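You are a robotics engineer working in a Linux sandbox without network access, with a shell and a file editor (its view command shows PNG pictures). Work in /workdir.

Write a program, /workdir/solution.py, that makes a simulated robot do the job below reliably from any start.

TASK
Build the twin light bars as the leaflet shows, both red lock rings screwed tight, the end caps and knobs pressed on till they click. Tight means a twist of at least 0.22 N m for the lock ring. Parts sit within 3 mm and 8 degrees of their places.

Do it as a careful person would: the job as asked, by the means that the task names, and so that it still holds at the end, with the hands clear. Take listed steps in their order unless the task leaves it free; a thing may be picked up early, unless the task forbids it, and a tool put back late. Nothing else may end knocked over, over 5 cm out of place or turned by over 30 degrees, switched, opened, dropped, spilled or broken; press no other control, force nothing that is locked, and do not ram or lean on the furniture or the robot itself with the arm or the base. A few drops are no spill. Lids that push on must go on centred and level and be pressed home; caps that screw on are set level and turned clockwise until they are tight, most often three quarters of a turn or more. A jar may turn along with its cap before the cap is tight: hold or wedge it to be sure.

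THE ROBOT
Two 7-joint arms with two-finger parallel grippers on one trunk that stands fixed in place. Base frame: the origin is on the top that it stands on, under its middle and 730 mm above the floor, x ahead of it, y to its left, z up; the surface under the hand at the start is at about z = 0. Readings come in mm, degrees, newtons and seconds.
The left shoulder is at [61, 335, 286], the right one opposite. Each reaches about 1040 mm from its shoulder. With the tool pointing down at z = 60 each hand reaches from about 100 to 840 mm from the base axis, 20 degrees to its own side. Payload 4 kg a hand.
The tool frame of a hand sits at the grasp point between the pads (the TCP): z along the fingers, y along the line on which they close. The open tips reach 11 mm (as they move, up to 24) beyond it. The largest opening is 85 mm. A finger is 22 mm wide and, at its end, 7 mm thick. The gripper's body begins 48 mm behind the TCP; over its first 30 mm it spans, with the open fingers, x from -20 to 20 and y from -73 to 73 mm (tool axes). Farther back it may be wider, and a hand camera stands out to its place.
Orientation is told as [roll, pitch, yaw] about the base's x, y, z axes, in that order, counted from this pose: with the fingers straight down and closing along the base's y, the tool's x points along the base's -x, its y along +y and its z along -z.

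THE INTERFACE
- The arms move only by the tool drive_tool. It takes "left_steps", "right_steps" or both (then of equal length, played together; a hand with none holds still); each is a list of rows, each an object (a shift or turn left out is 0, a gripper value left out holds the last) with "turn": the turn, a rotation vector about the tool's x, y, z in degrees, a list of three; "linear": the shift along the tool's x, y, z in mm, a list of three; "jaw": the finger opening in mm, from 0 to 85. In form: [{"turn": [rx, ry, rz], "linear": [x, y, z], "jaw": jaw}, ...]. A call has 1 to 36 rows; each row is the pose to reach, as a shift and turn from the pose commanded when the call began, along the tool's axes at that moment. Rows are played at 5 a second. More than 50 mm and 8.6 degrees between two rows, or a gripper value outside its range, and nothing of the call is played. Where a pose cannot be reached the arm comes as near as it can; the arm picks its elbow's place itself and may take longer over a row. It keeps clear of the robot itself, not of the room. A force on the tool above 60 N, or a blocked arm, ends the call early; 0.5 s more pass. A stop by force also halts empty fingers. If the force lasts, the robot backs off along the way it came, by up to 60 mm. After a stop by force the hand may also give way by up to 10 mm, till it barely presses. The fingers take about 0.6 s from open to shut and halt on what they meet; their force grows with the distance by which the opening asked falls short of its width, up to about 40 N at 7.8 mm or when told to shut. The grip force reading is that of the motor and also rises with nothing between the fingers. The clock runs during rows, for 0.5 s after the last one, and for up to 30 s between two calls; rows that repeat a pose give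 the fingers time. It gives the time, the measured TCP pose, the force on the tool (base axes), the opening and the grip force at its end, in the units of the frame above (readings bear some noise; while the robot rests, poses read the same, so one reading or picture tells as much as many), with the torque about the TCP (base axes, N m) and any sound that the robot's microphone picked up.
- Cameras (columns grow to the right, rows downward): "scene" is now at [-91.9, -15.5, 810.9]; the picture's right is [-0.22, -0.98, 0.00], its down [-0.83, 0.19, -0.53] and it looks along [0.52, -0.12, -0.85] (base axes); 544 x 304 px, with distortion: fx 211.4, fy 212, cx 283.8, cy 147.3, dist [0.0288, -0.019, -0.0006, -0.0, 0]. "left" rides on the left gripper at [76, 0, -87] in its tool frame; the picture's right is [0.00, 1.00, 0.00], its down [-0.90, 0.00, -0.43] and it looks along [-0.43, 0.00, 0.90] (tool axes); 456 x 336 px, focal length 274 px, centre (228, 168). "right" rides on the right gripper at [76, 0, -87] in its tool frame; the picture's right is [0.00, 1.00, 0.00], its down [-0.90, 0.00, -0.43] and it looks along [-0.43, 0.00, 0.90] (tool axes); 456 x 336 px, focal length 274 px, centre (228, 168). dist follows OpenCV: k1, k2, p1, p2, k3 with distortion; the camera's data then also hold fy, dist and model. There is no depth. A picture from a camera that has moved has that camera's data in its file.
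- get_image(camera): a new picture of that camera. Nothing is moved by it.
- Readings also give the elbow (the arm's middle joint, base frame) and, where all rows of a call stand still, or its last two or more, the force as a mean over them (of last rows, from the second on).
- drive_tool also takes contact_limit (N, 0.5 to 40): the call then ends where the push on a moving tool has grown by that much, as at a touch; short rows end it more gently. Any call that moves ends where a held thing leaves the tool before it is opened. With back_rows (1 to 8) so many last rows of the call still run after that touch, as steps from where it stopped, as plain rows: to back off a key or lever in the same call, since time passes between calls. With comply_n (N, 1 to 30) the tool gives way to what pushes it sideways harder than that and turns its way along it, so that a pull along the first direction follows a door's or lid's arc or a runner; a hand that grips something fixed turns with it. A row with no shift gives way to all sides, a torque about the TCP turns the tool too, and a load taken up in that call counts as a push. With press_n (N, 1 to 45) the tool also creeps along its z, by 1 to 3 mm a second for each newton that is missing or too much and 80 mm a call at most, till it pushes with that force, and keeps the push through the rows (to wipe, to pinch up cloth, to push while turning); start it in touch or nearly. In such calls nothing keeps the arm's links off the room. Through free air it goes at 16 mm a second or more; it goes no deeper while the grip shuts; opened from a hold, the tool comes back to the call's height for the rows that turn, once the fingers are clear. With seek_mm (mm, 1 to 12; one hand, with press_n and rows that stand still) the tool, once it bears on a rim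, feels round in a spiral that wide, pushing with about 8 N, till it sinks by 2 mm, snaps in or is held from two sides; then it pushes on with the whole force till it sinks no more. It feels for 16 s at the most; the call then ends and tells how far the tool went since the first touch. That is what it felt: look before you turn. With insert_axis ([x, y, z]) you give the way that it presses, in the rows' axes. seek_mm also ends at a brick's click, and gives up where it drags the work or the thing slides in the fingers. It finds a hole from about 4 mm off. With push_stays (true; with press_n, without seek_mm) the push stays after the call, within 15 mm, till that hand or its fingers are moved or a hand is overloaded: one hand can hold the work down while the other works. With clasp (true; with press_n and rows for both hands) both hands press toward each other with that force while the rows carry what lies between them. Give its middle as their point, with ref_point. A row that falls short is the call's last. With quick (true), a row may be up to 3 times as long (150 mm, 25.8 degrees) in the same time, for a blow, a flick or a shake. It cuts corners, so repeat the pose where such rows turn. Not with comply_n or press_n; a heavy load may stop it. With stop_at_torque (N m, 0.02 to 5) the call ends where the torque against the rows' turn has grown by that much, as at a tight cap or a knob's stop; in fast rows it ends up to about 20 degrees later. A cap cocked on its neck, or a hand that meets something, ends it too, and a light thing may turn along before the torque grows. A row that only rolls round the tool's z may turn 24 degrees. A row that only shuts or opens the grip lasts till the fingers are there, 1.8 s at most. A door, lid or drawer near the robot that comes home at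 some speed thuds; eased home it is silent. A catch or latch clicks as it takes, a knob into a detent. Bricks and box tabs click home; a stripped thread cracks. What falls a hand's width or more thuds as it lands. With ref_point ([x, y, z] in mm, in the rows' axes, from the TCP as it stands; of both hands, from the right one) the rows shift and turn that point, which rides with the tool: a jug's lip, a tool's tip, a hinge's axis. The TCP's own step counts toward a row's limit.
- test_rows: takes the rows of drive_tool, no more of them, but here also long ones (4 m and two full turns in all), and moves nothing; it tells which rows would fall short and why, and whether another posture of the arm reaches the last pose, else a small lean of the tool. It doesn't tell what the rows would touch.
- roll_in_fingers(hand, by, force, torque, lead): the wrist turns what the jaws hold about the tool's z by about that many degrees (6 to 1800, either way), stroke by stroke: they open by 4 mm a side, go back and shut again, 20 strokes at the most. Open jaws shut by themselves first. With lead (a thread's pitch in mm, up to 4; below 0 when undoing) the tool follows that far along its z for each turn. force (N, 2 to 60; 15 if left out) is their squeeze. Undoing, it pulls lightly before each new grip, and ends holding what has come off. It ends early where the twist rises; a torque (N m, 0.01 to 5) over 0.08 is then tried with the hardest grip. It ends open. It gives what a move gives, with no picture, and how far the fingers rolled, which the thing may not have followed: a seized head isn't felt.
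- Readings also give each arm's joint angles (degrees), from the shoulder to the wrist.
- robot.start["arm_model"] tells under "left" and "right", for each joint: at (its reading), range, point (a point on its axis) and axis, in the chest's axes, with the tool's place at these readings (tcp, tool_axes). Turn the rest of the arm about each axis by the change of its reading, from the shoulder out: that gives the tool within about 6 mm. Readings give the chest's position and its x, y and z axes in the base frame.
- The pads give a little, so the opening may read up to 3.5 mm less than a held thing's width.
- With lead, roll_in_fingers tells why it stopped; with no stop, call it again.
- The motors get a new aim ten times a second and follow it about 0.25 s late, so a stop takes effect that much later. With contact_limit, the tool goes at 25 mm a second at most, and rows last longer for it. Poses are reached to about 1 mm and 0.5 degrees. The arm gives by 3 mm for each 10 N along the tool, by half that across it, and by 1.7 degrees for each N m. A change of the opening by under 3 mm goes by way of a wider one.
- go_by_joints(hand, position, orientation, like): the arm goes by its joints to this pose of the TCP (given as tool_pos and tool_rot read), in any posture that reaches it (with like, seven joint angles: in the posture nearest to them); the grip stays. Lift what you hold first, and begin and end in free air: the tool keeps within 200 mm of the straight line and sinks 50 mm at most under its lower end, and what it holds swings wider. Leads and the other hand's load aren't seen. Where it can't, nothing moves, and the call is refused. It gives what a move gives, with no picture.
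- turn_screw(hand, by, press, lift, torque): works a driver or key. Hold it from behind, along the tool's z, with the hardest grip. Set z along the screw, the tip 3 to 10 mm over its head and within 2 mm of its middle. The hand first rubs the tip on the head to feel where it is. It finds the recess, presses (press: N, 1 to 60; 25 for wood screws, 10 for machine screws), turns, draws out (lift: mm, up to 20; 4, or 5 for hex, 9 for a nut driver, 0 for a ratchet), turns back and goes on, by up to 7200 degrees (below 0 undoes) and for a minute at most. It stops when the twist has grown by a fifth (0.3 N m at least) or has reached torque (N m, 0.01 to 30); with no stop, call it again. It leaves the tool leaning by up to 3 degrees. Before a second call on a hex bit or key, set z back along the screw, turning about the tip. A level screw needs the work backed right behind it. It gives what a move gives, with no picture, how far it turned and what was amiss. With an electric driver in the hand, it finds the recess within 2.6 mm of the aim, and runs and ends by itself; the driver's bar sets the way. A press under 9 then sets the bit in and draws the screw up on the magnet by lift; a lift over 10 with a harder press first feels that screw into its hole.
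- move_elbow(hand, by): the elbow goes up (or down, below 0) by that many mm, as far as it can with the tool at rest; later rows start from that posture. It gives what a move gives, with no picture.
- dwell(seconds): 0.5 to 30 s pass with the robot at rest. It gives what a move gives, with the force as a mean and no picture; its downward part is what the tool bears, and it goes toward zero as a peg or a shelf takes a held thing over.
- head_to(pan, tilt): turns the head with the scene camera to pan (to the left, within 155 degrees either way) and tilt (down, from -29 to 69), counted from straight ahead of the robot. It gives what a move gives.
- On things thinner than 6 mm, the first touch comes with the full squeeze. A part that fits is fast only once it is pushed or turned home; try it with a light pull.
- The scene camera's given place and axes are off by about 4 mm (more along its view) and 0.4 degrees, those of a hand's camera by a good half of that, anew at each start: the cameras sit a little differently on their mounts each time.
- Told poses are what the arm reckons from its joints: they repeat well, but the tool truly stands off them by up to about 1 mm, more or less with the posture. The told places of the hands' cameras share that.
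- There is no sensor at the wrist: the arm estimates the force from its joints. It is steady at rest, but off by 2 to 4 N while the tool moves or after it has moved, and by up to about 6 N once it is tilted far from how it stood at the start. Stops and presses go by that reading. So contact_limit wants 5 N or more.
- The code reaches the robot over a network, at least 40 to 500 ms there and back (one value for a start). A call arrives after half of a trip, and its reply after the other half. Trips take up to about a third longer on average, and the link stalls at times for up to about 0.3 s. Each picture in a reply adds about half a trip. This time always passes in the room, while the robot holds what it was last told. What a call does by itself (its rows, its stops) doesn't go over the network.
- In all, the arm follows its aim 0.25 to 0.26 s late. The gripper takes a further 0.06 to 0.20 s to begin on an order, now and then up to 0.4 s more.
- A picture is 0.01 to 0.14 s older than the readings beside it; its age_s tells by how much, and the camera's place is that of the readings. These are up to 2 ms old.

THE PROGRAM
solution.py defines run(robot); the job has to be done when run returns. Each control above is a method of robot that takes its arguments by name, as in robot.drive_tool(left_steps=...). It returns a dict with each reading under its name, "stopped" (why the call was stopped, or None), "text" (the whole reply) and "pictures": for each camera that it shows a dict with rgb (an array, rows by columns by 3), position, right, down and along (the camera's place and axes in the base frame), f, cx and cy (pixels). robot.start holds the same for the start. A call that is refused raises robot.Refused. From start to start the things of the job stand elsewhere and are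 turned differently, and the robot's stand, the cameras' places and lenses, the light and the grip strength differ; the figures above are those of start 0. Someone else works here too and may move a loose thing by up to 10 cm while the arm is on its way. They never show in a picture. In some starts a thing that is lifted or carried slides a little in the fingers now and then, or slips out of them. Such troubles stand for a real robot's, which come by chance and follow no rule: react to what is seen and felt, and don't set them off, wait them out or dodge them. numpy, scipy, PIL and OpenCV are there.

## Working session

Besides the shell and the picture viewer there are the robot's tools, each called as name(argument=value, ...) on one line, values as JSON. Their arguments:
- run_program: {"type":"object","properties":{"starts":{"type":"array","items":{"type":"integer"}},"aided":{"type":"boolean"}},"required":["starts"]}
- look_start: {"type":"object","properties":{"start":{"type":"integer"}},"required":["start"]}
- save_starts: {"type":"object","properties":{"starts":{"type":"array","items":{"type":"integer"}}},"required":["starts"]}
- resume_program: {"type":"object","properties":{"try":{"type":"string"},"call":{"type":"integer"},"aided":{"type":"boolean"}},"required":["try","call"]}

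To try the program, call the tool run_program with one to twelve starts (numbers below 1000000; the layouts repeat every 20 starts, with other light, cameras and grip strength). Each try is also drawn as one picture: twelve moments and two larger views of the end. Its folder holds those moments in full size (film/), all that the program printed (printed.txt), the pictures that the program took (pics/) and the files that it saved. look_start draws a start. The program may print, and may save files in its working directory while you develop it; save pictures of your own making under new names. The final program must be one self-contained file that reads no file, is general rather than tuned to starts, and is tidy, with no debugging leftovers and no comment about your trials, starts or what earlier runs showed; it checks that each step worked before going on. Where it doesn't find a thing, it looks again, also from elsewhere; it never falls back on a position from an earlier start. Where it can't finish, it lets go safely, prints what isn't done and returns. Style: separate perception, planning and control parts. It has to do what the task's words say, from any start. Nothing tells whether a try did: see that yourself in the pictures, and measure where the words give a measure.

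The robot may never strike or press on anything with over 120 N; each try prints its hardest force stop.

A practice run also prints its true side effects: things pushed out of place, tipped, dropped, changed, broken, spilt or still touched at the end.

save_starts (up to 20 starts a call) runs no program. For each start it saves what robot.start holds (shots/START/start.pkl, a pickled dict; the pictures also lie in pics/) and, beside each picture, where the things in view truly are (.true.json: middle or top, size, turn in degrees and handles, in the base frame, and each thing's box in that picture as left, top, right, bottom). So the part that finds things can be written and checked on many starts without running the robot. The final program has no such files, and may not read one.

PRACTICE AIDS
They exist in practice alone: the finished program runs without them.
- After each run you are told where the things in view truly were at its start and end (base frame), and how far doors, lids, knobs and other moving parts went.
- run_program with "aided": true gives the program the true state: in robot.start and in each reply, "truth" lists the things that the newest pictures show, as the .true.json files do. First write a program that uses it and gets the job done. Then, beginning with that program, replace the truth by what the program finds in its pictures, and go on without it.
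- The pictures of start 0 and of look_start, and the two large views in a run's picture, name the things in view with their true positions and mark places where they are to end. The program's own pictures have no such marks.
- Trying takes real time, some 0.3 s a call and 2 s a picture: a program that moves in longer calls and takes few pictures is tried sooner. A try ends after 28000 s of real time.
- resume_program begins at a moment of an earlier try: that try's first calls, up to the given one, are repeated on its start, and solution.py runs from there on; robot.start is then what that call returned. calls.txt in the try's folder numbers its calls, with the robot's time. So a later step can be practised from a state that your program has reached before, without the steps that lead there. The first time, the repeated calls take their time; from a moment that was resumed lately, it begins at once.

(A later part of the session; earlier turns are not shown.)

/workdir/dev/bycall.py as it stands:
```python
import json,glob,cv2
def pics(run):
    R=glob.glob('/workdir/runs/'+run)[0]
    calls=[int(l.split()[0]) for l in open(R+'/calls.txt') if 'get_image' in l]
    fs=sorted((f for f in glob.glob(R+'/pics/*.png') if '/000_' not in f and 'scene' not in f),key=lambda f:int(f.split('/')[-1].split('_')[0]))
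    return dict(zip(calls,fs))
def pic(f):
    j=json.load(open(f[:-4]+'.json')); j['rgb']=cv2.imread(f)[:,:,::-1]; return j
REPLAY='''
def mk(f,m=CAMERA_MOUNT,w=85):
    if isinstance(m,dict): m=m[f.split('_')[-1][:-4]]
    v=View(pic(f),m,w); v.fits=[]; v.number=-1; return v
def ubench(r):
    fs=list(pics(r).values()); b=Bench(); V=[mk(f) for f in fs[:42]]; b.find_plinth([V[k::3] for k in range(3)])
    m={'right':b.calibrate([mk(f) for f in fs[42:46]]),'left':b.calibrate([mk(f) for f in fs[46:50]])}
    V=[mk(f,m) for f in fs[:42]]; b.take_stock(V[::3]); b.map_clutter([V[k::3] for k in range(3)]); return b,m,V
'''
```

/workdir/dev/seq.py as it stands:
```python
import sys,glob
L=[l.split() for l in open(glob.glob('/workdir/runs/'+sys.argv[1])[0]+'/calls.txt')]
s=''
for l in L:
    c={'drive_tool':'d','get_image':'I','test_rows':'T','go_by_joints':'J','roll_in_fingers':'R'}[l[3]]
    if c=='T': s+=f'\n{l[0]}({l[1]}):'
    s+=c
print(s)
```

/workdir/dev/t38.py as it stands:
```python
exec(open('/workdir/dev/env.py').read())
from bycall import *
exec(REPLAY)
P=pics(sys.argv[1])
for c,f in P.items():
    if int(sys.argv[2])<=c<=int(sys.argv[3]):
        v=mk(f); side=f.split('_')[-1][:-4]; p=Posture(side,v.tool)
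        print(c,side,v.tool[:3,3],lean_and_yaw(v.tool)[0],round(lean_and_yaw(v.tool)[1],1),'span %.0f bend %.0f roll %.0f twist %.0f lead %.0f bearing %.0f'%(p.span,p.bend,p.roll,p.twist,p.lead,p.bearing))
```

run_program(starts=[714,715,716,717,718,719,800,801])

```text
start 714: the program ran to its end; ended at 1079 s after 487 calls; force stops 0; side effects: none; picture: runs/052_start714/film.png
truly, at the start (base frame, mm): light bar plinth middle [349.0, 38.0, 24.0], turned 66.0 degrees; light stick middle [285.0, 277.0, 54.0], turned -47.0 degrees; diffuser tube middle [421.0, 223.0, 39.0], turned 91.0 degrees; light stick middle [31.0, 188.0, 54.0], turned 128.0 degrees; diffuser tube middle [192.0, 160.0, 39.0], turned 2.0 degrees; foot adapter middle [140.0, -58.0, 13.0], turned -76.0 degrees; light stick middle [116.0, 63.0, 54.0], turned -122.0 degrees; diffuser tube middle [156.0, -245.0, 39.0], turned 0.0 degrees; light stick middle [404.0, -159.0, 54.0], turned 14.0 degrees; diffuser tube middle [173.0, -325.0, 39.0], turned -41.0 degrees; battery pack middle [193.0, -122.0, 15.0], turned 178.0 degrees; lock ring middle [218.0, 229.0, 8.0], turned 0.0 degrees; end cap middle [117.0, 207.0, 10.0], turned -173.0 degrees; blue knob middle [199.0, 33.0, 8.0], turned -21.0 degrees; lock ring middle [302.0, -224.0, 8.0], turned 159.0 degrees; end cap middle [308.0, -159.0, 10.0], turned -46.0 degrees
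truly, at the end (base frame, mm): light bar plinth middle [349.0, 38.0, 24.0], turned 66.0 degrees; light stick middle [388.0, 125.0, 204.0], turned -24.0 degrees; diffuser tube middle [387.0, 124.0, 109.0], turned 76.0 degrees; light stick middle [310.0, -48.0, 204.0], turned -23.0 degrees; diffuser tube middle [311.0, -49.0, 109.0], turned -32.0 degrees; light stick middle [388.0, 125.0, 108.0], turned -114.0 degrees; diffuser tube middle [310.0, -48.0, 205.0], turned -55.0 degrees; light stick middle [310.0, -49.0, 108.0], turned 66.0 degrees; diffuser tube middle [388.0, 125.0, 205.0], turned -35.0 degrees; battery pack middle [333.0, 46.0, 27.0], turned 66.0 degrees; lock ring middle [387.0, 125.0, 39.0], turned 71.0 degrees; end cap middle [388.0, 125.0, 256.0], turned -98.0 degrees; blue knob middle [360.0, 3.0, 37.0], turned -4.0 degrees; lock ring middle [310.0, -48.0, 39.0], turned 156.0 degrees; end cap middle [310.0, -48.0, 256.0], turned -41.0 degrees; white knob middle [383.0, 54.0, 37.0], turned 99.0 degrees
Setback: the lock ring is not where it was.
The twin light bars are built.

start 715: the program ran to its end; ended at 901 s after 428 calls; force stops 0; side effects: none; picture: runs/052_start715/film.png
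truly, at the start (base frame, mm): light bar plinth middle [340.0, 27.0, 24.0], turned -84.0 degrees; foot adapter middle [202.0, -90.0, 13.0], turned -62.0 degrees; light stick middle [194.0, 313.0, 54.0], turned -121.0 degrees; diffuser tube middle [177.0, 121.0, 39.0], turned 0.0 degrees; light stick middle [168.0, 231.0, 54.0], turned -41.0 degrees; diffuser tube middle [448.0, -91.0, 39.0], turned -117.0 degrees; foot adapter middle [175.0, -161.0, 13.0], turned -97.0 degrees; light stick middle [404.0, -155.0, 54.0], turned -10.0 degrees; diffuser tube middle [152.0, -211.0, 39.0], turned 166.0 degrees; light stick middle [263.0, -187.0, 54.0], turned -35.0 degrees; diffuser tube middle [171.0, -369.0, 39.0], turned -152.0 degrees; battery pack middle [340.0, -197.0, 15.0], turned -94.0 degrees; lock ring middle [435.0, 246.0, 8.0], turned -99.0 degrees; end cap middle [466.0, 102.0, 10.0], turned -118.0 degrees; blue knob middle [451.0, -17.0, 8.0], turned -21.0 degrees; lock ring middle [482.0, -178.0, 8.0], turned 92.0 degrees
truly, at the end (base frame, mm): light bar plinth middle [341.0, 27.0, 24.0], turned -84.0 degrees; light stick middle [350.0, -68.0, 204.0], turned -84.0 degrees; diffuser tube middle [330.0, 121.0, 109.0], turned -25.0 degrees; light stick middle [331.0, 121.0, 108.0], turned 6.0 degrees; diffuser tube middle [350.0, -68.0, 109.0], turned -101.0 degrees; light stick middle [350.0, -68.0, 108.0], turned 5.0 degrees; diffuser tube middle [331.0, 121.0, 205.0], turned -158.0 degrees; diffuser tube middle [350.0, -68.0, 205.0], turned -27.0 degrees; battery pack middle [357.0, 29.0, 27.0], turned -85.0 degrees; lock ring middle [331.0, 121.0, 39.0], turned -137.0 degrees; end cap middle [331.0, 121.0, 256.0], turned -122.0 degrees; blue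 knob middle [313.0, 52.0, 37.0], turned 25.0 degrees; lock ring middle [350.0, -68.0, 39.0], turned 80.0 degrees; end cap middle [350.0, -68.0, 256.0], turned -24.0 degrees; white knob middle [319.0, -3.0, 37.0], turned -169.0 degrees; side grip middle [490.0, 500.0, 45.0], turned -90.0 degrees
The twin light bars are built.

start 716: the program ran to its end; ended at 1041 s after 448 calls; force stops 0; side effects: none; picture: runs/052_start716/film.png
truly, at the start (base frame, mm): light bar plinth middle [345.0, -110.0, 24.0], turned -90.0 degrees; foot adapter middle [253.0, -16.0, 13.0], turned -114.0 degrees; light stick middle [228.0, -228.0, 54.0], turned 69.0 degrees; diffuser tube middle [147.0, 68.0, 39.0], turned 168.0 degrees; light stick middle [391.0, 87.0, 54.0], turned -164.0 degrees; diffuser tube middle [234.0, 99.0, 39.0], turned 167.0 degrees; diffuser tube middle [301.0, -329.0, 39.0], turned -69.0 degrees; light stick middle [443.0, -268.0, 54.0], turned -125.0 degrees; diffuser tube middle [358.0, -411.0, 39.0], turned 166.0 degrees; battery pack middle [434.0, -114.0, 15.0], turned 106.0 degrees; lock ring middle [151.0, 186.0, 8.0], turned -51.0 degrees; end cap middle [308.0, 66.0, 10.0], turned -99.0 degrees; blue knob middle [183.0, -215.0, 8.0], turned -96.0 degrees; lock ring middle [451.0, -383.0, 8.0], turned -29.0 degrees; end cap middle [537.0, -332.0, 10.0], turned 40.0 degrees; white knob middle [243.0, -115.0, 8.0], turned 22.0 degrees
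truly, at the end (base frame, mm): light bar plinth middle [345.0, -110.0, 24.0], turned -90.0 degrees; light stick middle [345.0, -205.0, 204.0], turned 90.0 degrees; diffuser tube middle [344.0, -14.0, 205.0], turned 138.0 degrees; light stick middle [344.0, -15.0, 204.0], turned 91.0 degrees; diffuser tube middle [344.0, -16.0, 109.0], turned 147.0 degrees; light stick middle [344.0, -15.0, 108.0], turned -89.0 degrees; diffuser tube middle [346.0, -205.0, 205.0], turned -49.0 degrees; light stick middle [345.0, -206.0, 108.0], turned -180.0 degrees; diffuser tube middle [345.0, -205.0, 109.0], turned -154.0 degrees; battery pack middle [362.0, -110.0, 27.0], turned 90.0 degrees; lock ring middle [344.0, -15.0, 39.0], turned -98.0 degrees; end cap middle [344.0, -15.0, 256.0], turned -109.0 degrees; blue knob middle [320.0, -82.0, 37.0], turned -65.0 degrees; lock ring middle [345.0, -205.0, 39.0], turned -16.0 degrees; end cap middle [345.0, -205.0, 256.0], turned 150.0 degrees; white knob middle [320.0, -138.0, 37.0], turned -8.0 degrees
The twin light bars are built.

start 717: the program ran to its end; ended at 1242 s after 542 calls; force stops 0; side effects: none; picture: runs/052_start717/film.png
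truly, at the start (base frame, mm): light bar plinth middle [333.0, 58.0, 24.0], turned 89.0 degrees; foot adapter middle [336.0, 362.0, 13.0], turned 167.0 degrees; light stick middle [475.0, 53.0, 54.0], turned -38.0 degrees; diffuser tube middle [161.0, 342.0, 39.0], turned 56.0 degrees; light stick middle [420.0, 73.0, 54.0], turned 149.0 degrees; diffuser tube middle [470.0, 197.0, 39.0], turned -21.0 degrees; foot adapter middle [224.0, -57.0, 13.0], turned 169.0 degrees; light stick middle [395.0, -123.0, 54.0], turned -177.0 degrees; diffuser tube middle [270.0, -142.0, 39.0], turned 85.0 degrees; light stick middle [219.0, -179.0, 54.0], turned 101.0 degrees; diffuser tube middle [301.0, -207.0, 39.0], turned -142.0 degrees; battery pack middle [217.0, 111.0, 15.0], turned -141.0 degrees; lock ring middle [261.0, 236.0, 8.0], turned 54.0 degrees; end cap middle [409.0, 256.0, 10.0], turned -177.0 degrees; blue knob middle [149.0, 76.0, 8.0], turned 5.0 degrees; lock ring middle [428.0, -11.0, 8.0], turned 76.0 degrees
truly, at the end (base frame, mm): light bar plinth middle [332.0, 58.0, 24.0], turned 89.0 degrees; light stick middle [330.0, -37.0, 204.0], turned -92.0 degrees; diffuser tube middle [334.0, 152.0, 205.0], turned -16.0 degrees; light stick middle [334.0, 153.0, 108.0], turned 178.0 degrees; diffuser tube middle [334.0, 152.0, 109.0], turned -33.0 degrees; light stick middle [330.0, -37.0, 108.0], turned -91.0 degrees; diffuser tube middle [330.0, -37.0, 109.0], turned 134.0 degrees; light stick middle [334.0, 153.0, 204.0], turned 179.0 degrees; diffuser tube middle [330.0, -37.0, 205.0], turned -123.0 degrees; battery pack middle [315.0, 58.0, 27.0], turned -91.0 degrees; lock ring middle [334.0, 153.0, 39.0], turned 29.0 degrees; end cap middle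 [334.0, 153.0, 256.0], turned 161.0 degrees; blue knob middle [357.0, 30.0, 37.0], turned 22.0 degrees; lock ring middle [330.0, -37.0, 39.0], turned 81.0 degrees; end cap middle [330.0, -37.0, 256.0], turned -150.0 degrees; white knob middle [358.0, 86.0, 37.0], turned -73.0 degrees
Setback: the blue knob is not where it was.
Setback: the light stick has slid in the fingers.
The twin light bars are built.

start 718: the program ran to its end; ended at 1510 s after 580 calls; force stops 0; side effects: none; picture: runs/052_start718/film.png
truly, at the start (base frame, mm): light bar plinth middle [295.0, -10.0, 24.0], turned -90.0 degrees; foot adapter middle [203.0, -57.0, 13.0], turned 174.0 degrees; light stick middle [97.0, 110.0, 54.0], turned -16.0 degrees; diffuser tube middle [318.0, 203.0, 39.0], turned 80.0 degrees; light stick middle [390.0, 231.0, 54.0], turned -10.0 degrees; diffuser tube middle [469.0, 203.0, 39.0], turned -180.0 degrees; foot adapter middle [400.0, -194.0, 13.0], turned -36.0 degrees; light stick middle [383.0, -88.0, 54.0], turned -113.0 degrees; diffuser tube middle [153.0, -144.0, 39.0], turned 48.0 degrees; light stick middle [200.0, 35.0, 54.0], turned 96.0 degrees; diffuser tube middle [108.0, 27.0, 39.0], turned 11.0 degrees; battery pack middle [70.0, -71.0, 15.0], turned 95.0 degrees; lock ring middle [153.0, 183.0, 8.0], turned -69.0 degrees; end cap middle [25.0, 145.0, 10.0], turned -89.0 degrees; blue knob middle [221.0, 155.0, 8.0], turned 67.0 degrees; lock ring middle [349.0, -268.0, 8.0], turned 180.0 degrees
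truly, at the end (base frame, mm): light bar plinth middle [295.0, -10.0, 24.0], turned -90.0 degrees; light stick middle [294.0, 85.0, 204.0], turned 0.0 degrees; diffuser tube middle [294.0, 84.0, 109.0], turned 77.0 degrees; diffuser tube middle [294.0, 85.0, 205.0], turned 130.0 degrees; diffuser tube middle [294.0, -105.0, 109.0], turned 68.0 degrees; light stick middle [295.0, -105.0, 204.0], turned 91.0 degrees; diffuser tube middle [294.0, -105.0, 205.0], turned 1.0 degrees; battery pack middle [312.0, -10.0, 27.0], turned -90.0 degrees; lock ring middle [295.0, 85.0, 39.0], turned -104.0 degrees; end cap middle [295.0, -105.0, 256.0], turned -143.0 degrees; blue knob middle [270.0, 18.0, 37.0], turned -4.0 degrees; lock ring middle [295.0, -105.0, 39.0], turned -166.0 degrees; end cap middle [294.0, 85.0, 256.0], turned 173.0 degrees; white knob middle [270.0, -38.0, 37.0], turned 39.0 degrees; side grip middle [440.0, 500.0, 45.0], turned -90.0 degrees; side grip middle [440.0, 438.0, 45.0], turned -90.0 degrees
Setback: the light stick has slid in the fingers.
Setback: no end cap is found within reach.
The twin light bars are built.

start 719: the program ran to its end; ended at 937 s after 432 calls; force stops 0; side effects: none; picture: runs/052_start719/film.png
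truly, at the start (base frame, mm): light bar plinth middle [361.0, 4.0, 24.0], turned -90.0 degrees; foot adapter middle [225.0, 135.0, 13.0], turned 120.0 degrees; light stick middle [231.0, 271.0, 54.0], turned 33.0 degrees; diffuser tube middle [432.0, 231.0, 39.0], turned 144.0 degrees; light stick middle [250.0, 45.0, 54.0], turned -2.0 degrees; diffuser tube middle [300.0, 277.0, 39.0], turned 63.0 degrees; foot adapter middle [427.0, -213.0, 13.0], turned 108.0 degrees; light stick middle [420.0, -266.0, 54.0], turned -82.0 degrees; diffuser tube middle [326.0, -381.0, 39.0], turned -34.0 degrees; light stick middle [178.0, -358.0, 54.0], turned -10.0 degrees; diffuser tube middle [346.0, -168.0, 39.0], turned -65.0 degrees; battery pack middle [56.0, 172.0, 15.0], turned 101.0 degrees; lock ring middle [128.0, 38.0, 8.0], turned -51.0 degrees; end cap middle [466.0, -39.0, 10.0], turned 167.0 degrees; blue knob middle [372.0, 220.0, 8.0], turned -52.0 degrees; lock ring middle [219.0, -230.0, 8.0], turned -121.0 degrees
truly, at the end (base frame, mm): light bar plinth middle [361.0, 4.0, 24.0], turned -90.0 degrees; light stick middle [361.0, 99.0, 204.0], turned 0.0 degrees; diffuser tube middle [360.0, -91.0, 205.0], turned 174.0 degrees; light stick middle [361.0, 99.0, 108.0], turned 89.0 degrees; diffuser tube middle [362.0, 99.0, 205.0], turned 33.0 degrees; light stick middle [360.0, -91.0, 108.0], turned -91.0 degrees; diffuser tube middle [360.0, -91.0, 109.0], turned 15.0 degrees; light stick middle [361.0, -91.0, 204.0], turned 90.0 degrees; diffuser tube middle [361.0, 98.0, 109.0], turned -46.0 degrees; battery pack middle [378.0, 4.0, 27.0], turned 89.0 degrees; lock ring middle [362.0, 99.0, 39.0], turned -72.0 degrees; end cap middle [361.0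, 99.0, 256.0], turned 166.0 degrees; blue knob middle [336.0, 32.0, 37.0], turned -42.0 degrees; lock ring middle [360.0, -91.0, 39.0], turned -116.0 degrees; end cap middle [361.0, -91.0, 256.0], turned 82.0 degrees; white knob middle [336.0, -24.0, 37.0], turned 114.0 degrees
The twin light bars are built.

start 800: the program ran to its end; ended at 908 s after 427 calls; force stops 0; side effects: none; picture: runs/052_start800/film.png
truly, at the start (base frame, mm): light bar plinth middle [318.0, -47.0, 24.0], turned -90.0 degrees; foot adapter middle [468.0, 33.0, 13.0], turned 54.0 degrees; light stick middle [309.0, 267.0, 54.0], turned 96.0 degrees; diffuser tube middle [381.0, 193.0, 39.0], turned -135.0 degrees; light stick middle [445.0, 261.0, 54.0], turned -17.0 degrees; diffuser tube middle [143.0, 41.0, 39.0], turned -55.0 degrees; foot adapter middle [419.0, -412.0, 13.0], turned 10.0 degrees; light stick middle [318.0, -237.0, 54.0], turned -17.0 degrees; diffuser tube middle [132.0, -229.0, 39.0], turned 47.0 degrees; light stick middle [415.0, -78.0, 54.0], turned -79.0 degrees; diffuser tube middle [469.0, -63.0, 39.0], turned 138.0 degrees; battery pack middle [151.0, -155.0, 15.0], turned 136.0 degrees; lock ring middle [75.0, 103.0, 8.0], turned 114.0 degrees; end cap middle [278.0, 169.0, 10.0], turned 156.0 degrees; blue knob middle [194.0, 0.0, 8.0], turned 28.0 degrees; lock ring middle [396.0, -222.0, 8.0], turned -102.0 degrees
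truly, at the end (base frame, mm): light bar plinth middle [318.0, -47.0, 24.0], turned -90.0 degrees; light stick middle [319.0, -142.0, 204.0], turned 0.0 degrees; diffuser tube middle [317.0, 48.0, 109.0], turned -164.0 degrees; light stick middle [317.0, 48.0, 204.0], turned -90.0 degrees; diffuser tube middle [317.0, 48.0, 205.0], turned -75.0 degrees; light stick middle [319.0, -142.0, 108.0], turned 0.0 degrees; diffuser tube middle [318.0, -141.0, 205.0], turned -23.0 degrees; diffuser tube middle [318.0, -142.0, 109.0], turned 117.0 degrees; battery pack middle [335.0, -47.0, 27.0], turned 90.0 degrees; lock ring middle [317.0, 48.0, 39.0], turned 59.0 degrees; end cap middle [317.0, 48.0, 256.0], turned 146.0 degrees; blue knob middle [293.0, -19.0, 37.0], turned 89.0 degrees; lock ring middle [319.0, -142.0, 39.0], turned -116.0 degrees; end cap middle [319.0, -142.0, 256.0], turned -128.0 degrees; white knob middle [293.0, -75.0, 37.0], turned 33.0 degrees; side grip middle [490.0, 500.0, 45.0], turned -90.0 degrees
The twin light bars are built.

start 801: the program ran to its end; ended at 932 s after 426 calls; force stops 0; side effects: none; picture: runs/052_start801/film.png
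truly, at the start (base frame, mm): light bar plinth middle [307.0, 20.0, 24.0], turned -90.0 degrees; foot adapter middle [434.0, -96.0, 13.0], turned -97.0 degrees; light stick middle [584.0, 255.0, 54.0], turned 5.0 degrees; diffuser tube middle [204.0, 135.0, 39.0], turned -161.0 degrees; light stick middle [355.0, 198.0, 54.0], turned 141.0 degrees; diffuser tube middle [183.0, 228.0, 39.0], turned -139.0 degrees; foot adapter middle [102.0, -185.0, 13.0], turned 149.0 degrees; light stick middle [431.0, 26.0, 54.0], turned -43.0 degrees; diffuser tube middle [405.0, 134.0, 39.0], turned -26.0 degrees; light stick middle [350.0, -274.0, 54.0], turned 156.0 degrees; diffuser tube middle [159.0, -29.0, 39.0], turned 39.0 degrees; battery pack middle [122.0, 37.0, 15.0], turned 162.0 degrees; lock ring middle [465.0, 211.0, 8.0], turned -29.0 degrees; end cap middle [337.0, 291.0, 10.0], turned 15.0 degrees; blue knob middle [455.0, -34.0, 8.0], turned -70.0 degrees; lock ring middle [414.0, -191.0, 8.0], turned -13.0 degrees
truly, at the end (base frame, mm): light bar plinth middle [307.0, 19.0, 24.0], turned -90.0 degrees; light stick middle [306.0, -75.0, 204.0], turned -1.0 degrees; diffuser tube middle [307.0, 114.0, 205.0], turned -170.0 degrees; light stick middle [308.0, 114.0, 108.0], turned 179.0 degrees; diffuser tube middle [306.0, -75.0, 205.0], turned -170.0 degrees; light stick middle [306.0, -76.0, 108.0], turned 0.0 degrees; diffuser tube middle [308.0, 114.0, 109.0], turned -37.0 degrees; diffuser tube middle [306.0, -76.0, 109.0], turned 48.0 degrees; battery pack middle [324.0, 20.0, 27.0], turned 90.0 degrees; lock ring middle [307.0, 114.0, 39.0], turned -105.0 degrees; end cap middle [306.0, -75.0, 256.0], turned -86.0 degrees; blue knob middle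 [282.0, 48.0, 37.0], turned 21.0 degrees; lock ring middle [306.0, -76.0, 39.0], turned 1.0 degrees; end cap middle [308.0, 114.0, 256.0], turned 65.0 degrees; white knob middle [282.0, -8.0, 37.0], turned -75.0 degrees; side grip middle [490.0, 500.0, 45.0], turned -90.0 degrees
The twin light bars are built.
```

View /workdir/runs/052_start718/film.png

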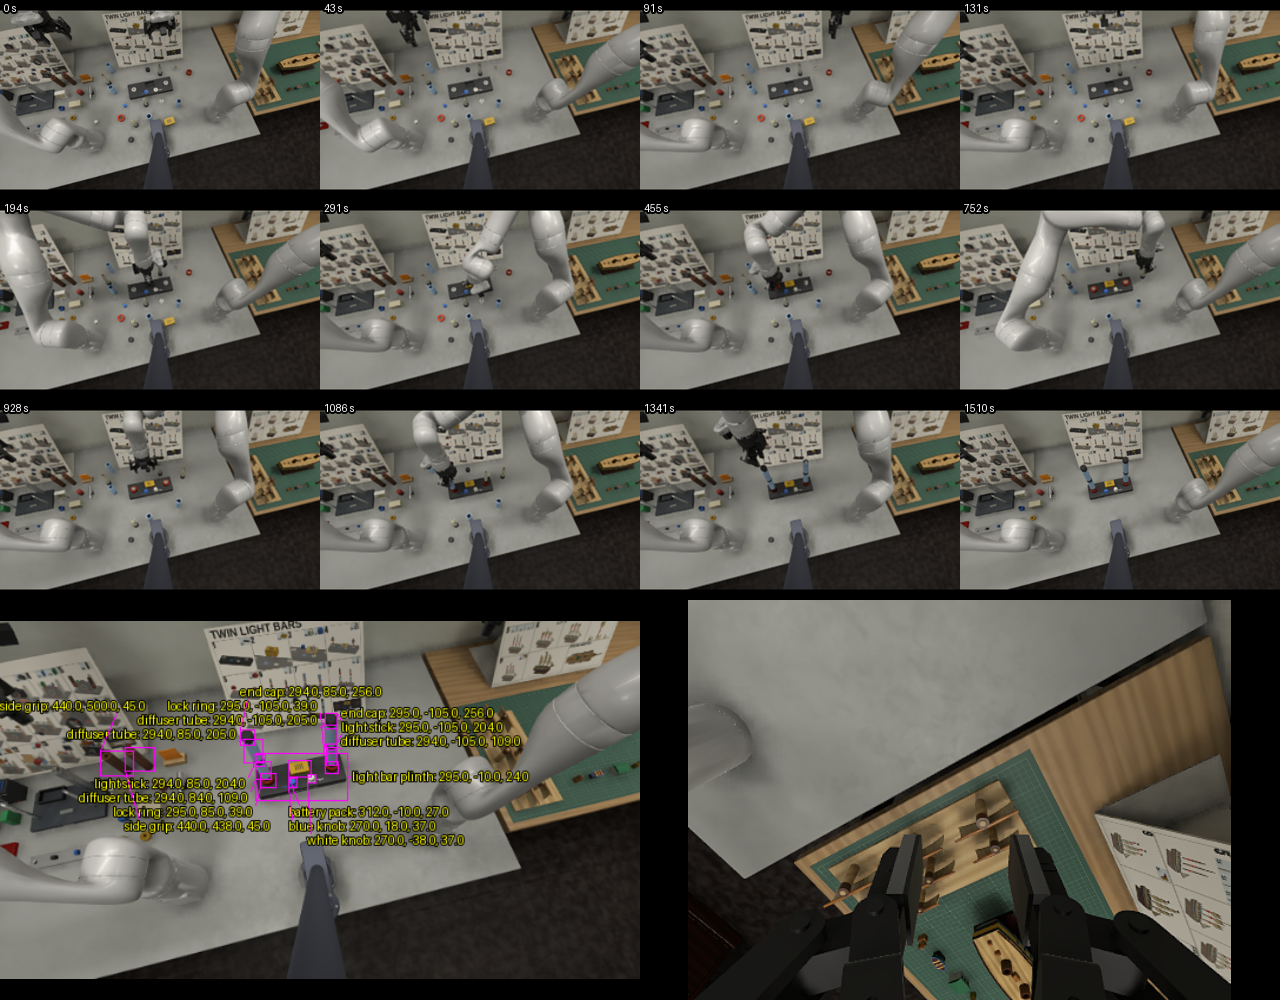

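```bash
cd /workdir; cmp solution.py dev/solution_v7.py && cmp solution.py runs/052_start801/solution.py && cmp solution.py runs/051_start707/solution.py && echo same; grep -nE "DEV|BLIND|note\(|truth|open\(|pickle|start [0-9]|trial run|sleep" solution.py; cd dev; python3 seq.py 051_start712 | tail -16; cat sheet3.py; ls ../runs/051_start712/pics | wc -l
```

```text
same
148(257.6):TddIddIddIddIddddIdJ
168(295.9):TdIddIddIddIddddI
185(320.7):TdIddIddIddIddddI
202(344.9):TdIddIddIddIdddddIdRRdIdJ
227(478.8):TdIddIddIddIdddddIdRRdIdJ
252(617.2):TdIddIdddddIdIdIdIdIdIdIddIdIdIdIdIdIdIddIddIdIdIdIdJ
305(732.4):TdIddIddIddIddddI
322(758.8):TdIddIddIddIddddI
339(782.0):TdIddIddIddIdddddId
358(818.2):TdIddIddIddIddddId
376(857.9):TdIddIddIddIddddId
394(889.4):TddIddIddIddIddddI
412(919.6):TdIddIddIddIddddIdJ
431(960.1):TddIddIddIddIddddId
450(1002.1):TdIddIddIddIddddId
468(1034.2):TdIddIddIddIddddIddJ
import sys,cv2,numpy as np
from bycall import *
run=sys.argv[1]; P=pics(run); ims=[]
for c in map(int,sys.argv[2:]):
    c=min(k for k in P if k>=c); f=P[c]
    im=cv2.resize(cv2.imread(f),None,fx=.7,fy=.7,interpolation=cv2.INTER_AREA)
    cv2.putText(im,f"{c} {f.split('_')[-1][0]}",(4,16),0,.55,(0,255,255),2); ims.append(im)
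n=4
while len(ims)%n: ims.append(0*ims[0])
cv2.imwrite('/tmp/s.png',np.vstack([np.hstack(ims[i:i+n]) for i in range(0,len(ims),n)]))
322
```

```bash
cd /workdir/dev; python3 sheet3.py 051_start712 254 257 263 265 267 269 271 273 292 295 297 299 301 303 307 310; python3 t38.py 051_start712 252 312 2>&1 | head -30; sed -n 252,264p ../runs/051_start712/calls.txt | cut -c1-200
```

```text
254 left [250.2  -23.77 145.34] [-0.  0.  0.] 138.7 span 436 bend 47 roll -20 twist -0 lead 173 bearing 62
257 left [251.48 -22.28  95.2 ] [ 0.07 -0.24  0.  ] 146.3 span 418 bend 38 roll -28 twist 0 lead 207 bearing 62
263 left [383.78 269.4  310.62] [ 8.22  5.66 -0.  ] 125.0 span 495 bend 82 roll 37 twist 6 lead 67 bearing 16
265 left [335.4   39.75 308.76] [ 6.58  7.93 -0.  ] 139.8 span 561 bend 88 roll -5 twist -1 lead 148 bearing 46
267 left [444.3  170.92 310.7 ] [-0.11 -0.22  0.  ] 80.2 span 532 bend 76 roll 77 twist -0 lead 108 bearing 22
269 left [485.15 209.51 309.9 ] [-0.19 -0.21  0.  ] 24.9 span 553 bend 78 roll 139 twist -0 lead 133 bearing 16
271 left [374.79  79.68 309.99] [ 0.36  0.52 -0.  ] -0.2 span 525 bend 77 roll 142 twist -0 lead 100 bearing 38
273 left [484.66  60.56 380.79] [  4.43 -25.03   0.  ] 10.1 span 559 bend 70 roll 120 twist 22 lead 102 bearing 45
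275 left [474.57 390.33 378.38] [  6.13 -24.11   0.  ] 15.0 span 472 bend 57 roll 169 twist 4 lead -21 bearing 6
278 right [ 383.89 -269.68  309.8 ] [-8.35  5.76  0.  ] -124.9 span 495 bend 82 roll 37 twist 6 lead 68 bearing 17
280 right [336.   -39.95 310.57] [-6.46  7.8   0.  ] -140.1 span 561 bend 88 roll -6 twist -1 lead 147 bearing 46
282 right [ 444.22 -169.65  309.76] [ 0.  0. -0.] -80.2 span 533 bend 77 roll 77 twist -0 lead 110 bearing 23
284 right [ 485.71 -210.49  310.27] [ 0.08 -0.01  0.  ] -24.7 span 554 bend 78 roll 140 twist -0 lead 134 bearing 15
286 right [375.17 -79.83 309.44] [-0.37 -0.4   0.  ] -0.1 span 522 bend 76 roll 141 twist 0 lead 97 bearing 39
288 right [485.47 -59.31 380.04] [ -4.26 -24.37   0.  ] -9.9 span 562 bend 70 roll 121 twist 21 lead 105 bearing 45
290 right [ 474.06 -390.58  379.92] [ -6.21 -24.33   0.  ] -15.0 span 472 bend 57 roll 169 twist 4 lead -23 bearing 6
293 right [344.99 114.39 196.9 ] [-0.4  -0.29  0.  ] -91.3 span 572 bend 67 roll 31 twist 0 lead 240 bearing 57
296 left [255.17   7.37 178.33] [-19.83  -0.14   0.  ] -89.8 span 345 bend 30 roll -117 twist -26 lead 78 bearing 48
298 left [280.64 -18.06 178.77] [-0.11 19.97  0.  ] -180.0 span 511 bend 70 roll -40 twist -15 lead 217 bearing 47
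300 left [254.62 -42.78 178.97] [20.02  0.09 -0.  ] 90.0 span 549 bend 79 roll 19 twist 7 lead 245 bearing 68
302 left [228.79 -18.04 178.36] [ -0.11 -19.79   0.  ] 0.2 span 398 bend 46 roll 81 twist 28 lead 127 bearing 80
307 right [255.95 -17.6  145.27] [-0.  0.  0.] -122.3 span 407 bend 45 roll -0 twist -0 lead 150 bearing 58
310 right [255.05 -18.4   95.3 ] [ 0.37 -0.16  0.  ] -123.4 span 385 bend 34 roll -1 twist -0 lead 187 bearing 58
252 617.2 s test_rows
253 624.2 s drive_tool
254 624.3 s get_image
255 625.4 s drive_tool
256 628.2 s drive_tool
257 628.3 s get_image
258 629.6 s drive_tool
259 631.6 s drive_tool
260 633.0 s drive_tool
261 635.6 s drive_tool
262 639.2 s drive_tool
263 639.3 s get_image
264 642.2 s drive_tool
```

View /tmp/s.png

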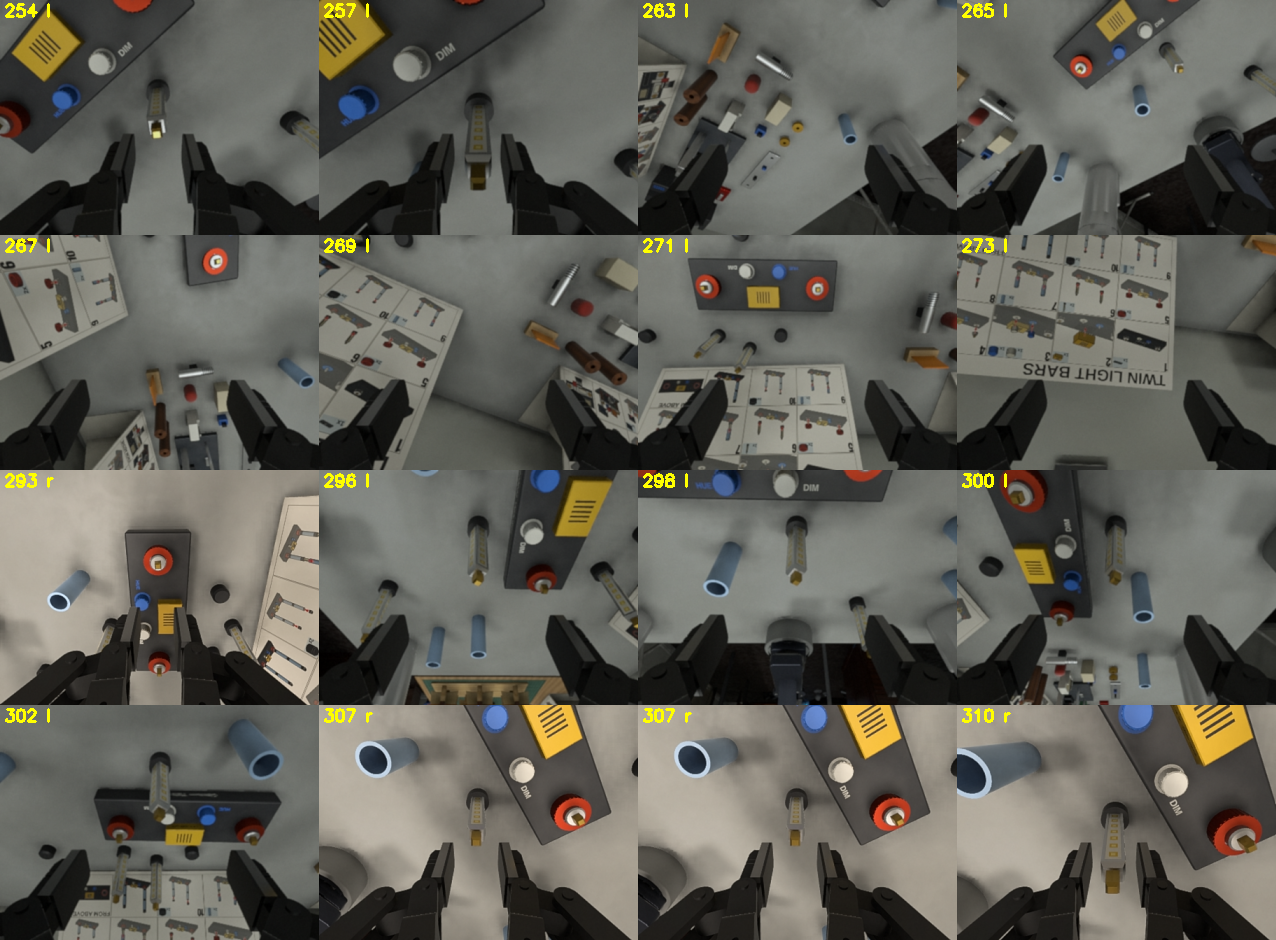

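run_program(starts=[802,803,804,805,806])

```text
start 802: the program ran to its end; ended at 883 s after 427 calls; force stops 0; side effects: none; picture: runs/053_start802/film.png
truly, at the start (base frame, mm): light bar plinth middle [327.0, -28.0, 24.0], turned -74.0 degrees; foot adapter middle [186.0, -55.0, 13.0], turned -143.0 degrees; light stick middle [361.0, 243.0, 54.0], turned 73.0 degrees; diffuser tube middle [477.0, 218.0, 39.0], turned -17.0 degrees; light stick middle [353.0, 291.0, 54.0], turned 5.0 degrees; diffuser tube middle [470.0, 69.0, 39.0], turned 149.0 degrees; foot adapter middle [473.0, -133.0, 13.0], turned 159.0 degrees; light stick middle [380.0, -347.0, 54.0], turned -17.0 degrees; diffuser tube middle [173.0, 35.0, 39.0], turned 4.0 degrees; light stick middle [432.0, -218.0, 54.0], turned 92.0 degrees; diffuser tube middle [133.0, -47.0, 39.0], turned 171.0 degrees; battery pack middle [232.0, 154.0, 15.0], turned 171.0 degrees; lock ring middle [396.0, 160.0, 8.0], turned 158.0 degrees; end cap middle [228.0, 291.0, 10.0], turned -87.0 degrees; blue knob middle [229.0, -215.0, 8.0], turned -167.0 degrees; lock ring middle [220.0, -285.0, 8.0], turned 53.0 degrees
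truly, at the end (base frame, mm): light bar plinth middle [327.0, -28.0, 24.0], turned -74.0 degrees; diffuser tube middle [354.0, -120.0, 205.0], turned -51.0 degrees; light stick middle [300.0, 63.0, 204.0], turned -73.0 degrees; diffuser tube middle [355.0, -119.0, 109.0], turned 146.0 degrees; light stick middle [355.0, -119.0, 204.0], turned 17.0 degrees; diffuser tube middle [300.0, 63.0, 109.0], turned -10.0 degrees; light stick middle [354.0, -119.0, 108.0], turned 106.0 degrees; diffuser tube middle [300.0, 63.0, 205.0], turned -152.0 degrees; battery pack middle [343.0, -23.0, 27.0], turned -74.0 degrees; lock ring middle [301.0, 63.0, 39.0], turned 130.0 degrees; end cap middle [355.0, -119.0, 256.0], turned -20.0 degrees; lock ring middle [354.0, -119.0, 39.0], turned 65.0 degrees; end cap middle [300.0, 63.0, 256.0], turned 30.0 degrees; side grip middle [490.0, 500.0, 45.0], turned -90.0 degrees; side grip middle [490.0, 438.0, 45.0], turned -90.0 degrees; video lamp middle [412.0, 490.0, 26.0], turned -90.0 degrees
The twin light bars are built.

start 803: the program ran to its end; ended at 1254 s after 595 calls; force stops 0; side effects: none; picture: runs/053_start803/film.png
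truly, at the start (base frame, mm): light bar plinth middle [348.0, -97.0, 24.0], turned -91.0 degrees; foot adapter middle [231.0, 152.0, 13.0], turned 164.0 degrees; light stick middle [483.0, -156.0, 54.0], turned -31.0 degrees; diffuser tube middle [429.0, 63.0, 39.0], turned -8.0 degrees; light stick middle [144.0, -9.0, 54.0], turned -48.0 degrees; diffuser tube middle [486.0, -18.0, 39.0], turned -176.0 degrees; foot adapter middle [440.0, -278.0, 13.0], turned 61.0 degrees; light stick middle [435.0, -143.0, 54.0], turned -1.0 degrees; diffuser tube middle [257.0, -167.0, 39.0], turned 71.0 degrees; light stick middle [403.0, -419.0, 54.0], turned 60.0 degrees; diffuser tube middle [204.0, -249.0, 39.0], turned -165.0 degrees; battery pack middle [99.0, 84.0, 15.0], turned 99.0 degrees; lock ring middle [220.0, 81.0, 8.0], turned -133.0 degrees; end cap middle [211.0, -52.0, 10.0], turned 112.0 degrees; blue knob middle [484.0, -219.0, 8.0], turned -174.0 degrees; lock ring middle [275.0, -333.0, 8.0], turned -40.0 degrees
truly, at the end (base frame, mm): light bar plinth middle [347.0, -97.0, 24.0], turned -91.0 degrees; diffuser tube middle [350.0, -2.0, 109.0], turned -19.0 degrees; light stick middle [350.0, -3.0, 204.0], turned -2.0 degrees; diffuser tube middle [350.0, -3.0, 205.0], turned -168.0 degrees; light stick middle [350.0, -3.0, 108.0], turned -1.0 degrees; diffuser tube middle [344.0, -192.0, 109.0], turned 79.0 degrees; light stick middle [345.0, -192.0, 204.0], turned 89.0 degrees; diffuser tube middle [345.0, -192.0, 205.0], turned -146.0 degrees; battery pack middle [365.0, -98.0, 27.0], turned 88.0 degrees; lock ring middle [350.0, -2.0, 39.0], turned -167.0 degrees; end cap middle [350.0, -3.0, 256.0], turned 131.0 degrees; blue knob middle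 [323.0, -69.0, 37.0], turned 45.0 degrees; lock ring middle [345.0, -192.0, 39.0], turned -27.0 degrees; end cap middle [345.0, -192.0, 256.0], turned -27.0 degrees; white knob middle [322.0, -125.0, 37.0], turned -22.0 degrees; side grip middle [490.0, 400.0, 45.0], turned -90.0 degrees
Setback: the lock ring is not where it was.
Setback: the light stick has slid in the fingers.
Setback: the light stick has slid in the fingers.
The twin light bars are built.

start 804: the program ran to its end; ended at 1666 s after 735 calls; force stops 0; side effects: none; picture: runs/053_start804/film.png
truly, at the start (base frame, mm): light bar plinth middle [414.0, -41.0, 24.0], turned -91.0 degrees; foot adapter middle [162.0, 65.0, 13.0], turned -178.0 degrees; light stick middle [120.0, 243.0, 54.0], turned 3.0 degrees; diffuser tube middle [248.0, 232.0, 39.0], turned 28.0 degrees; light stick middle [558.0, 256.0, 54.0], turned 115.0 degrees; diffuser tube middle [273.0, 126.0, 39.0], turned -86.0 degrees; foot adapter middle [458.0, -273.0, 13.0], turned 106.0 degrees; light stick middle [163.0, -147.0, 54.0], turned -177.0 degrees; diffuser tube middle [139.0, -219.0, 39.0], turned -139.0 degrees; light stick middle [363.0, -266.0, 54.0], turned 161.0 degrees; diffuser tube middle [262.0, -94.0, 39.0], turned 156.0 degrees; battery pack middle [287.0, 27.0, 15.0], turned 0.0 degrees; lock ring middle [345.0, 155.0, 8.0], turned 102.0 degrees; end cap middle [438.0, 146.0, 10.0], turned 102.0 degrees; blue knob middle [408.0, 246.0, 8.0], turned -30.0 degrees; lock ring middle [269.0, -355.0, 8.0], turned 115.0 degrees
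truly, at the end (base frame, mm): light bar plinth middle [414.0, -41.0, 24.0], turned -91.0 degrees; foot adapter middle [415.0, 54.0, 53.0], turned -179.0 degrees; diffuser tube middle [412.0, -134.0, 205.0], turned -14.0 degrees; light stick middle [416.0, 54.0, 108.0], turned 91.0 degrees; diffuser tube middle [416.0, 55.0, 109.0], turned -98.0 degrees; foot adapter middle [413.0, -136.0, 53.0], turned 88.0 degrees; diffuser tube middle [416.0, 55.0, 205.0], turned -111.0 degrees; light stick middle [412.0, -135.0, 108.0], turned 179.0 degrees; diffuser tube middle [412.0, -135.0, 109.0], turned 166.0 degrees; battery pack middle [431.0, -41.0, 27.0], turned -91.0 degrees; lock ring middle [415.0, 54.0, 39.0], turned 76.0 degrees; end cap middle [416.0, 54.0, 256.0], turned 101.0 degrees; blue knob middle [389.0, -12.0, 37.0], turned -40.0 degrees; lock ring middle [413.0, -136.0, 39.0], turned 122.0 degrees; end cap middle [412.0, -135.0, 256.0], turned -101.0 degrees; white knob middle [389.0, -68.0, 37.0], turned -149.0 degrees
Setback: the light stick slipped out of the fingers.
Setback: the diffuser tube slipped out of the fingers.
Setback: the end cap is not where it was.
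Setback: the end cap slipped out of the fingers.
The twin light bars are built.

start 805: the program ran to its end; ended at 1154 s after 480 calls; force stops 0; side effects: none; picture: runs/053_start805/film.png
truly, at the start (base frame, mm): light bar plinth middle [338.0, -11.0, 24.0], turned -90.0 degrees; foot adapter middle [470.0, 50.0, 13.0], turned 55.0 degrees; light stick middle [232.0, 86.0, 54.0], turned 71.0 degrees; diffuser tube middle [313.0, 235.0, 39.0], turned -166.0 degrees; light stick middle [439.0, 113.0, 54.0], turned -87.0 degrees; diffuser tube middle [476.0, 243.0, 39.0], turned -53.0 degrees; foot adapter middle [309.0, -211.0, 13.0], turned -18.0 degrees; light stick middle [435.0, -366.0, 54.0], turned -31.0 degrees; diffuser tube middle [378.0, -195.0, 39.0], turned -179.0 degrees; light stick middle [481.0, -85.0, 54.0], turned 4.0 degrees; diffuser tube middle [250.0, -252.0, 39.0], turned 177.0 degrees; battery pack middle [128.0, 205.0, 15.0], turned 91.0 degrees; lock ring middle [437.0, 174.0, 8.0], turned 99.0 degrees; end cap middle [434.0, -1.0, 10.0], turned -94.0 degrees; blue knob middle [222.0, -150.0, 8.0], turned -168.0 degrees; lock ring middle [378.0, -260.0, 8.0], turned -52.0 degrees
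truly, at the end (base frame, mm): light bar plinth middle [338.0, -11.0, 24.0], turned -90.0 degrees; light stick middle [339.0, 84.0, 204.0], turned 90.0 degrees; diffuser tube middle [339.0, 83.0, 205.0], turned -176.0 degrees; light stick middle [339.0, 84.0, 108.0], turned -90.0 degrees; diffuser tube middle [339.0, 84.0, 109.0], turned -83.0 degrees; light stick middle [338.0, -105.0, 204.0], turned 0.0 degrees; diffuser tube middle [337.0, -105.0, 109.0], turned -159.0 degrees; light stick middle [338.0, -105.0, 108.0], turned -1.0 degrees; diffuser tube middle [338.0, -105.0, 205.0], turned -173.0 degrees; battery pack middle [356.0, -11.0, 27.0], turned 90.0 degrees; lock ring middle [339.0, 84.0, 39.0], turned -9.0 degrees; end cap middle [339.0, 84.0, 256.0], turned -104.0 degrees; blue knob middle [314.0, 17.0, 37.0], turned -119.0 degrees; lock ring middle [338.0, -106.0, 39.0], turned -87.0 degrees; end cap middle [338.0, -105.0, 256.0], turned 10.0 degrees; white knob middle [313.0, -39.0, 37.0], turned 133.0 degrees
Setback: the end cap is not where it was.
The twin light bars are built.

start 806: the program ran to its end; ended at 1095 s after 507 calls; force stops 0; side effects: none; picture: runs/053_start806/film.png
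truly, at the start (base frame, mm): light bar plinth middle [263.0, -36.0, 24.0], turned -79.0 degrees; foot adapter middle [369.0, -72.0, 13.0], turned 27.0 degrees; light stick middle [243.0, 177.0, 54.0], turned -65.0 degrees; diffuser tube middle [435.0, 264.0, 39.0], turned 75.0 degrees; light stick middle [215.0, 278.0, 54.0], turned -143.0 degrees; diffuser tube middle [148.0, 46.0, 39.0], turned 81.0 degrees; foot adapter middle [441.0, -250.0, 13.0], turned 76.0 degrees; light stick middle [391.0, 37.0, 54.0], turned 69.0 degrees; diffuser tube middle [385.0, -166.0, 39.0], turned -25.0 degrees; light stick middle [135.0, -113.0, 54.0], turned 89.0 degrees; diffuser tube middle [252.0, -362.0, 39.0], turned 120.0 degrees; battery pack middle [43.0, -213.0, 15.0], turned 96.0 degrees; lock ring middle [112.0, 192.0, 8.0], turned 161.0 degrees; end cap middle [418.0, 129.0, 10.0], turned 160.0 degrees; blue knob middle [448.0, 24.0, 8.0], turned 89.0 degrees; lock ring middle [153.0, -175.0, 8.0], turned 86.0 degrees
truly, at the end (base frame, mm): light bar plinth middle [262.0, -36.0, 24.0], turned -79.0 degrees; light stick middle [244.0, 57.0, 204.0], turned -79.0 degrees; diffuser tube middle [244.0, 57.0, 205.0], turned 20.0 degrees; diffuser tube middle [244.0, 57.0, 109.0], turned 63.0 degrees; light stick middle [244.0, 57.0, 108.0], turned 11.0 degrees; diffuser tube middle [280.0, -128.0, 109.0], turned -34.0 degrees; diffuser tube middle [281.0, -129.0, 205.0], turned 142.0 degrees; battery pack middle [279.0, -32.0, 27.0], turned -79.0 degrees; lock ring middle [244.0, 57.0, 39.0], turned 155.0 degrees; end cap middle [244.0, 57.0, 256.0], turned 167.0 degrees; blue knob middle [232.0, -13.0, 37.0], turned -120.0 degrees; lock ring middle [280.0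, -129.0, 39.0], turned 112.0 degrees; end cap middle [280.0, -128.0, 256.0], turned -156.0 degrees; white knob middle [243.0, -68.0, 37.0], turned -73.0 degrees; side grip middle [440.0, 500.0, 45.0], turned -90.0 degrees; side grip middle [440.0, 438.0, 45.0], turned -90.0 degrees
Setback: the light stick slipped out of the fingers.
The twin light bars are built.
```

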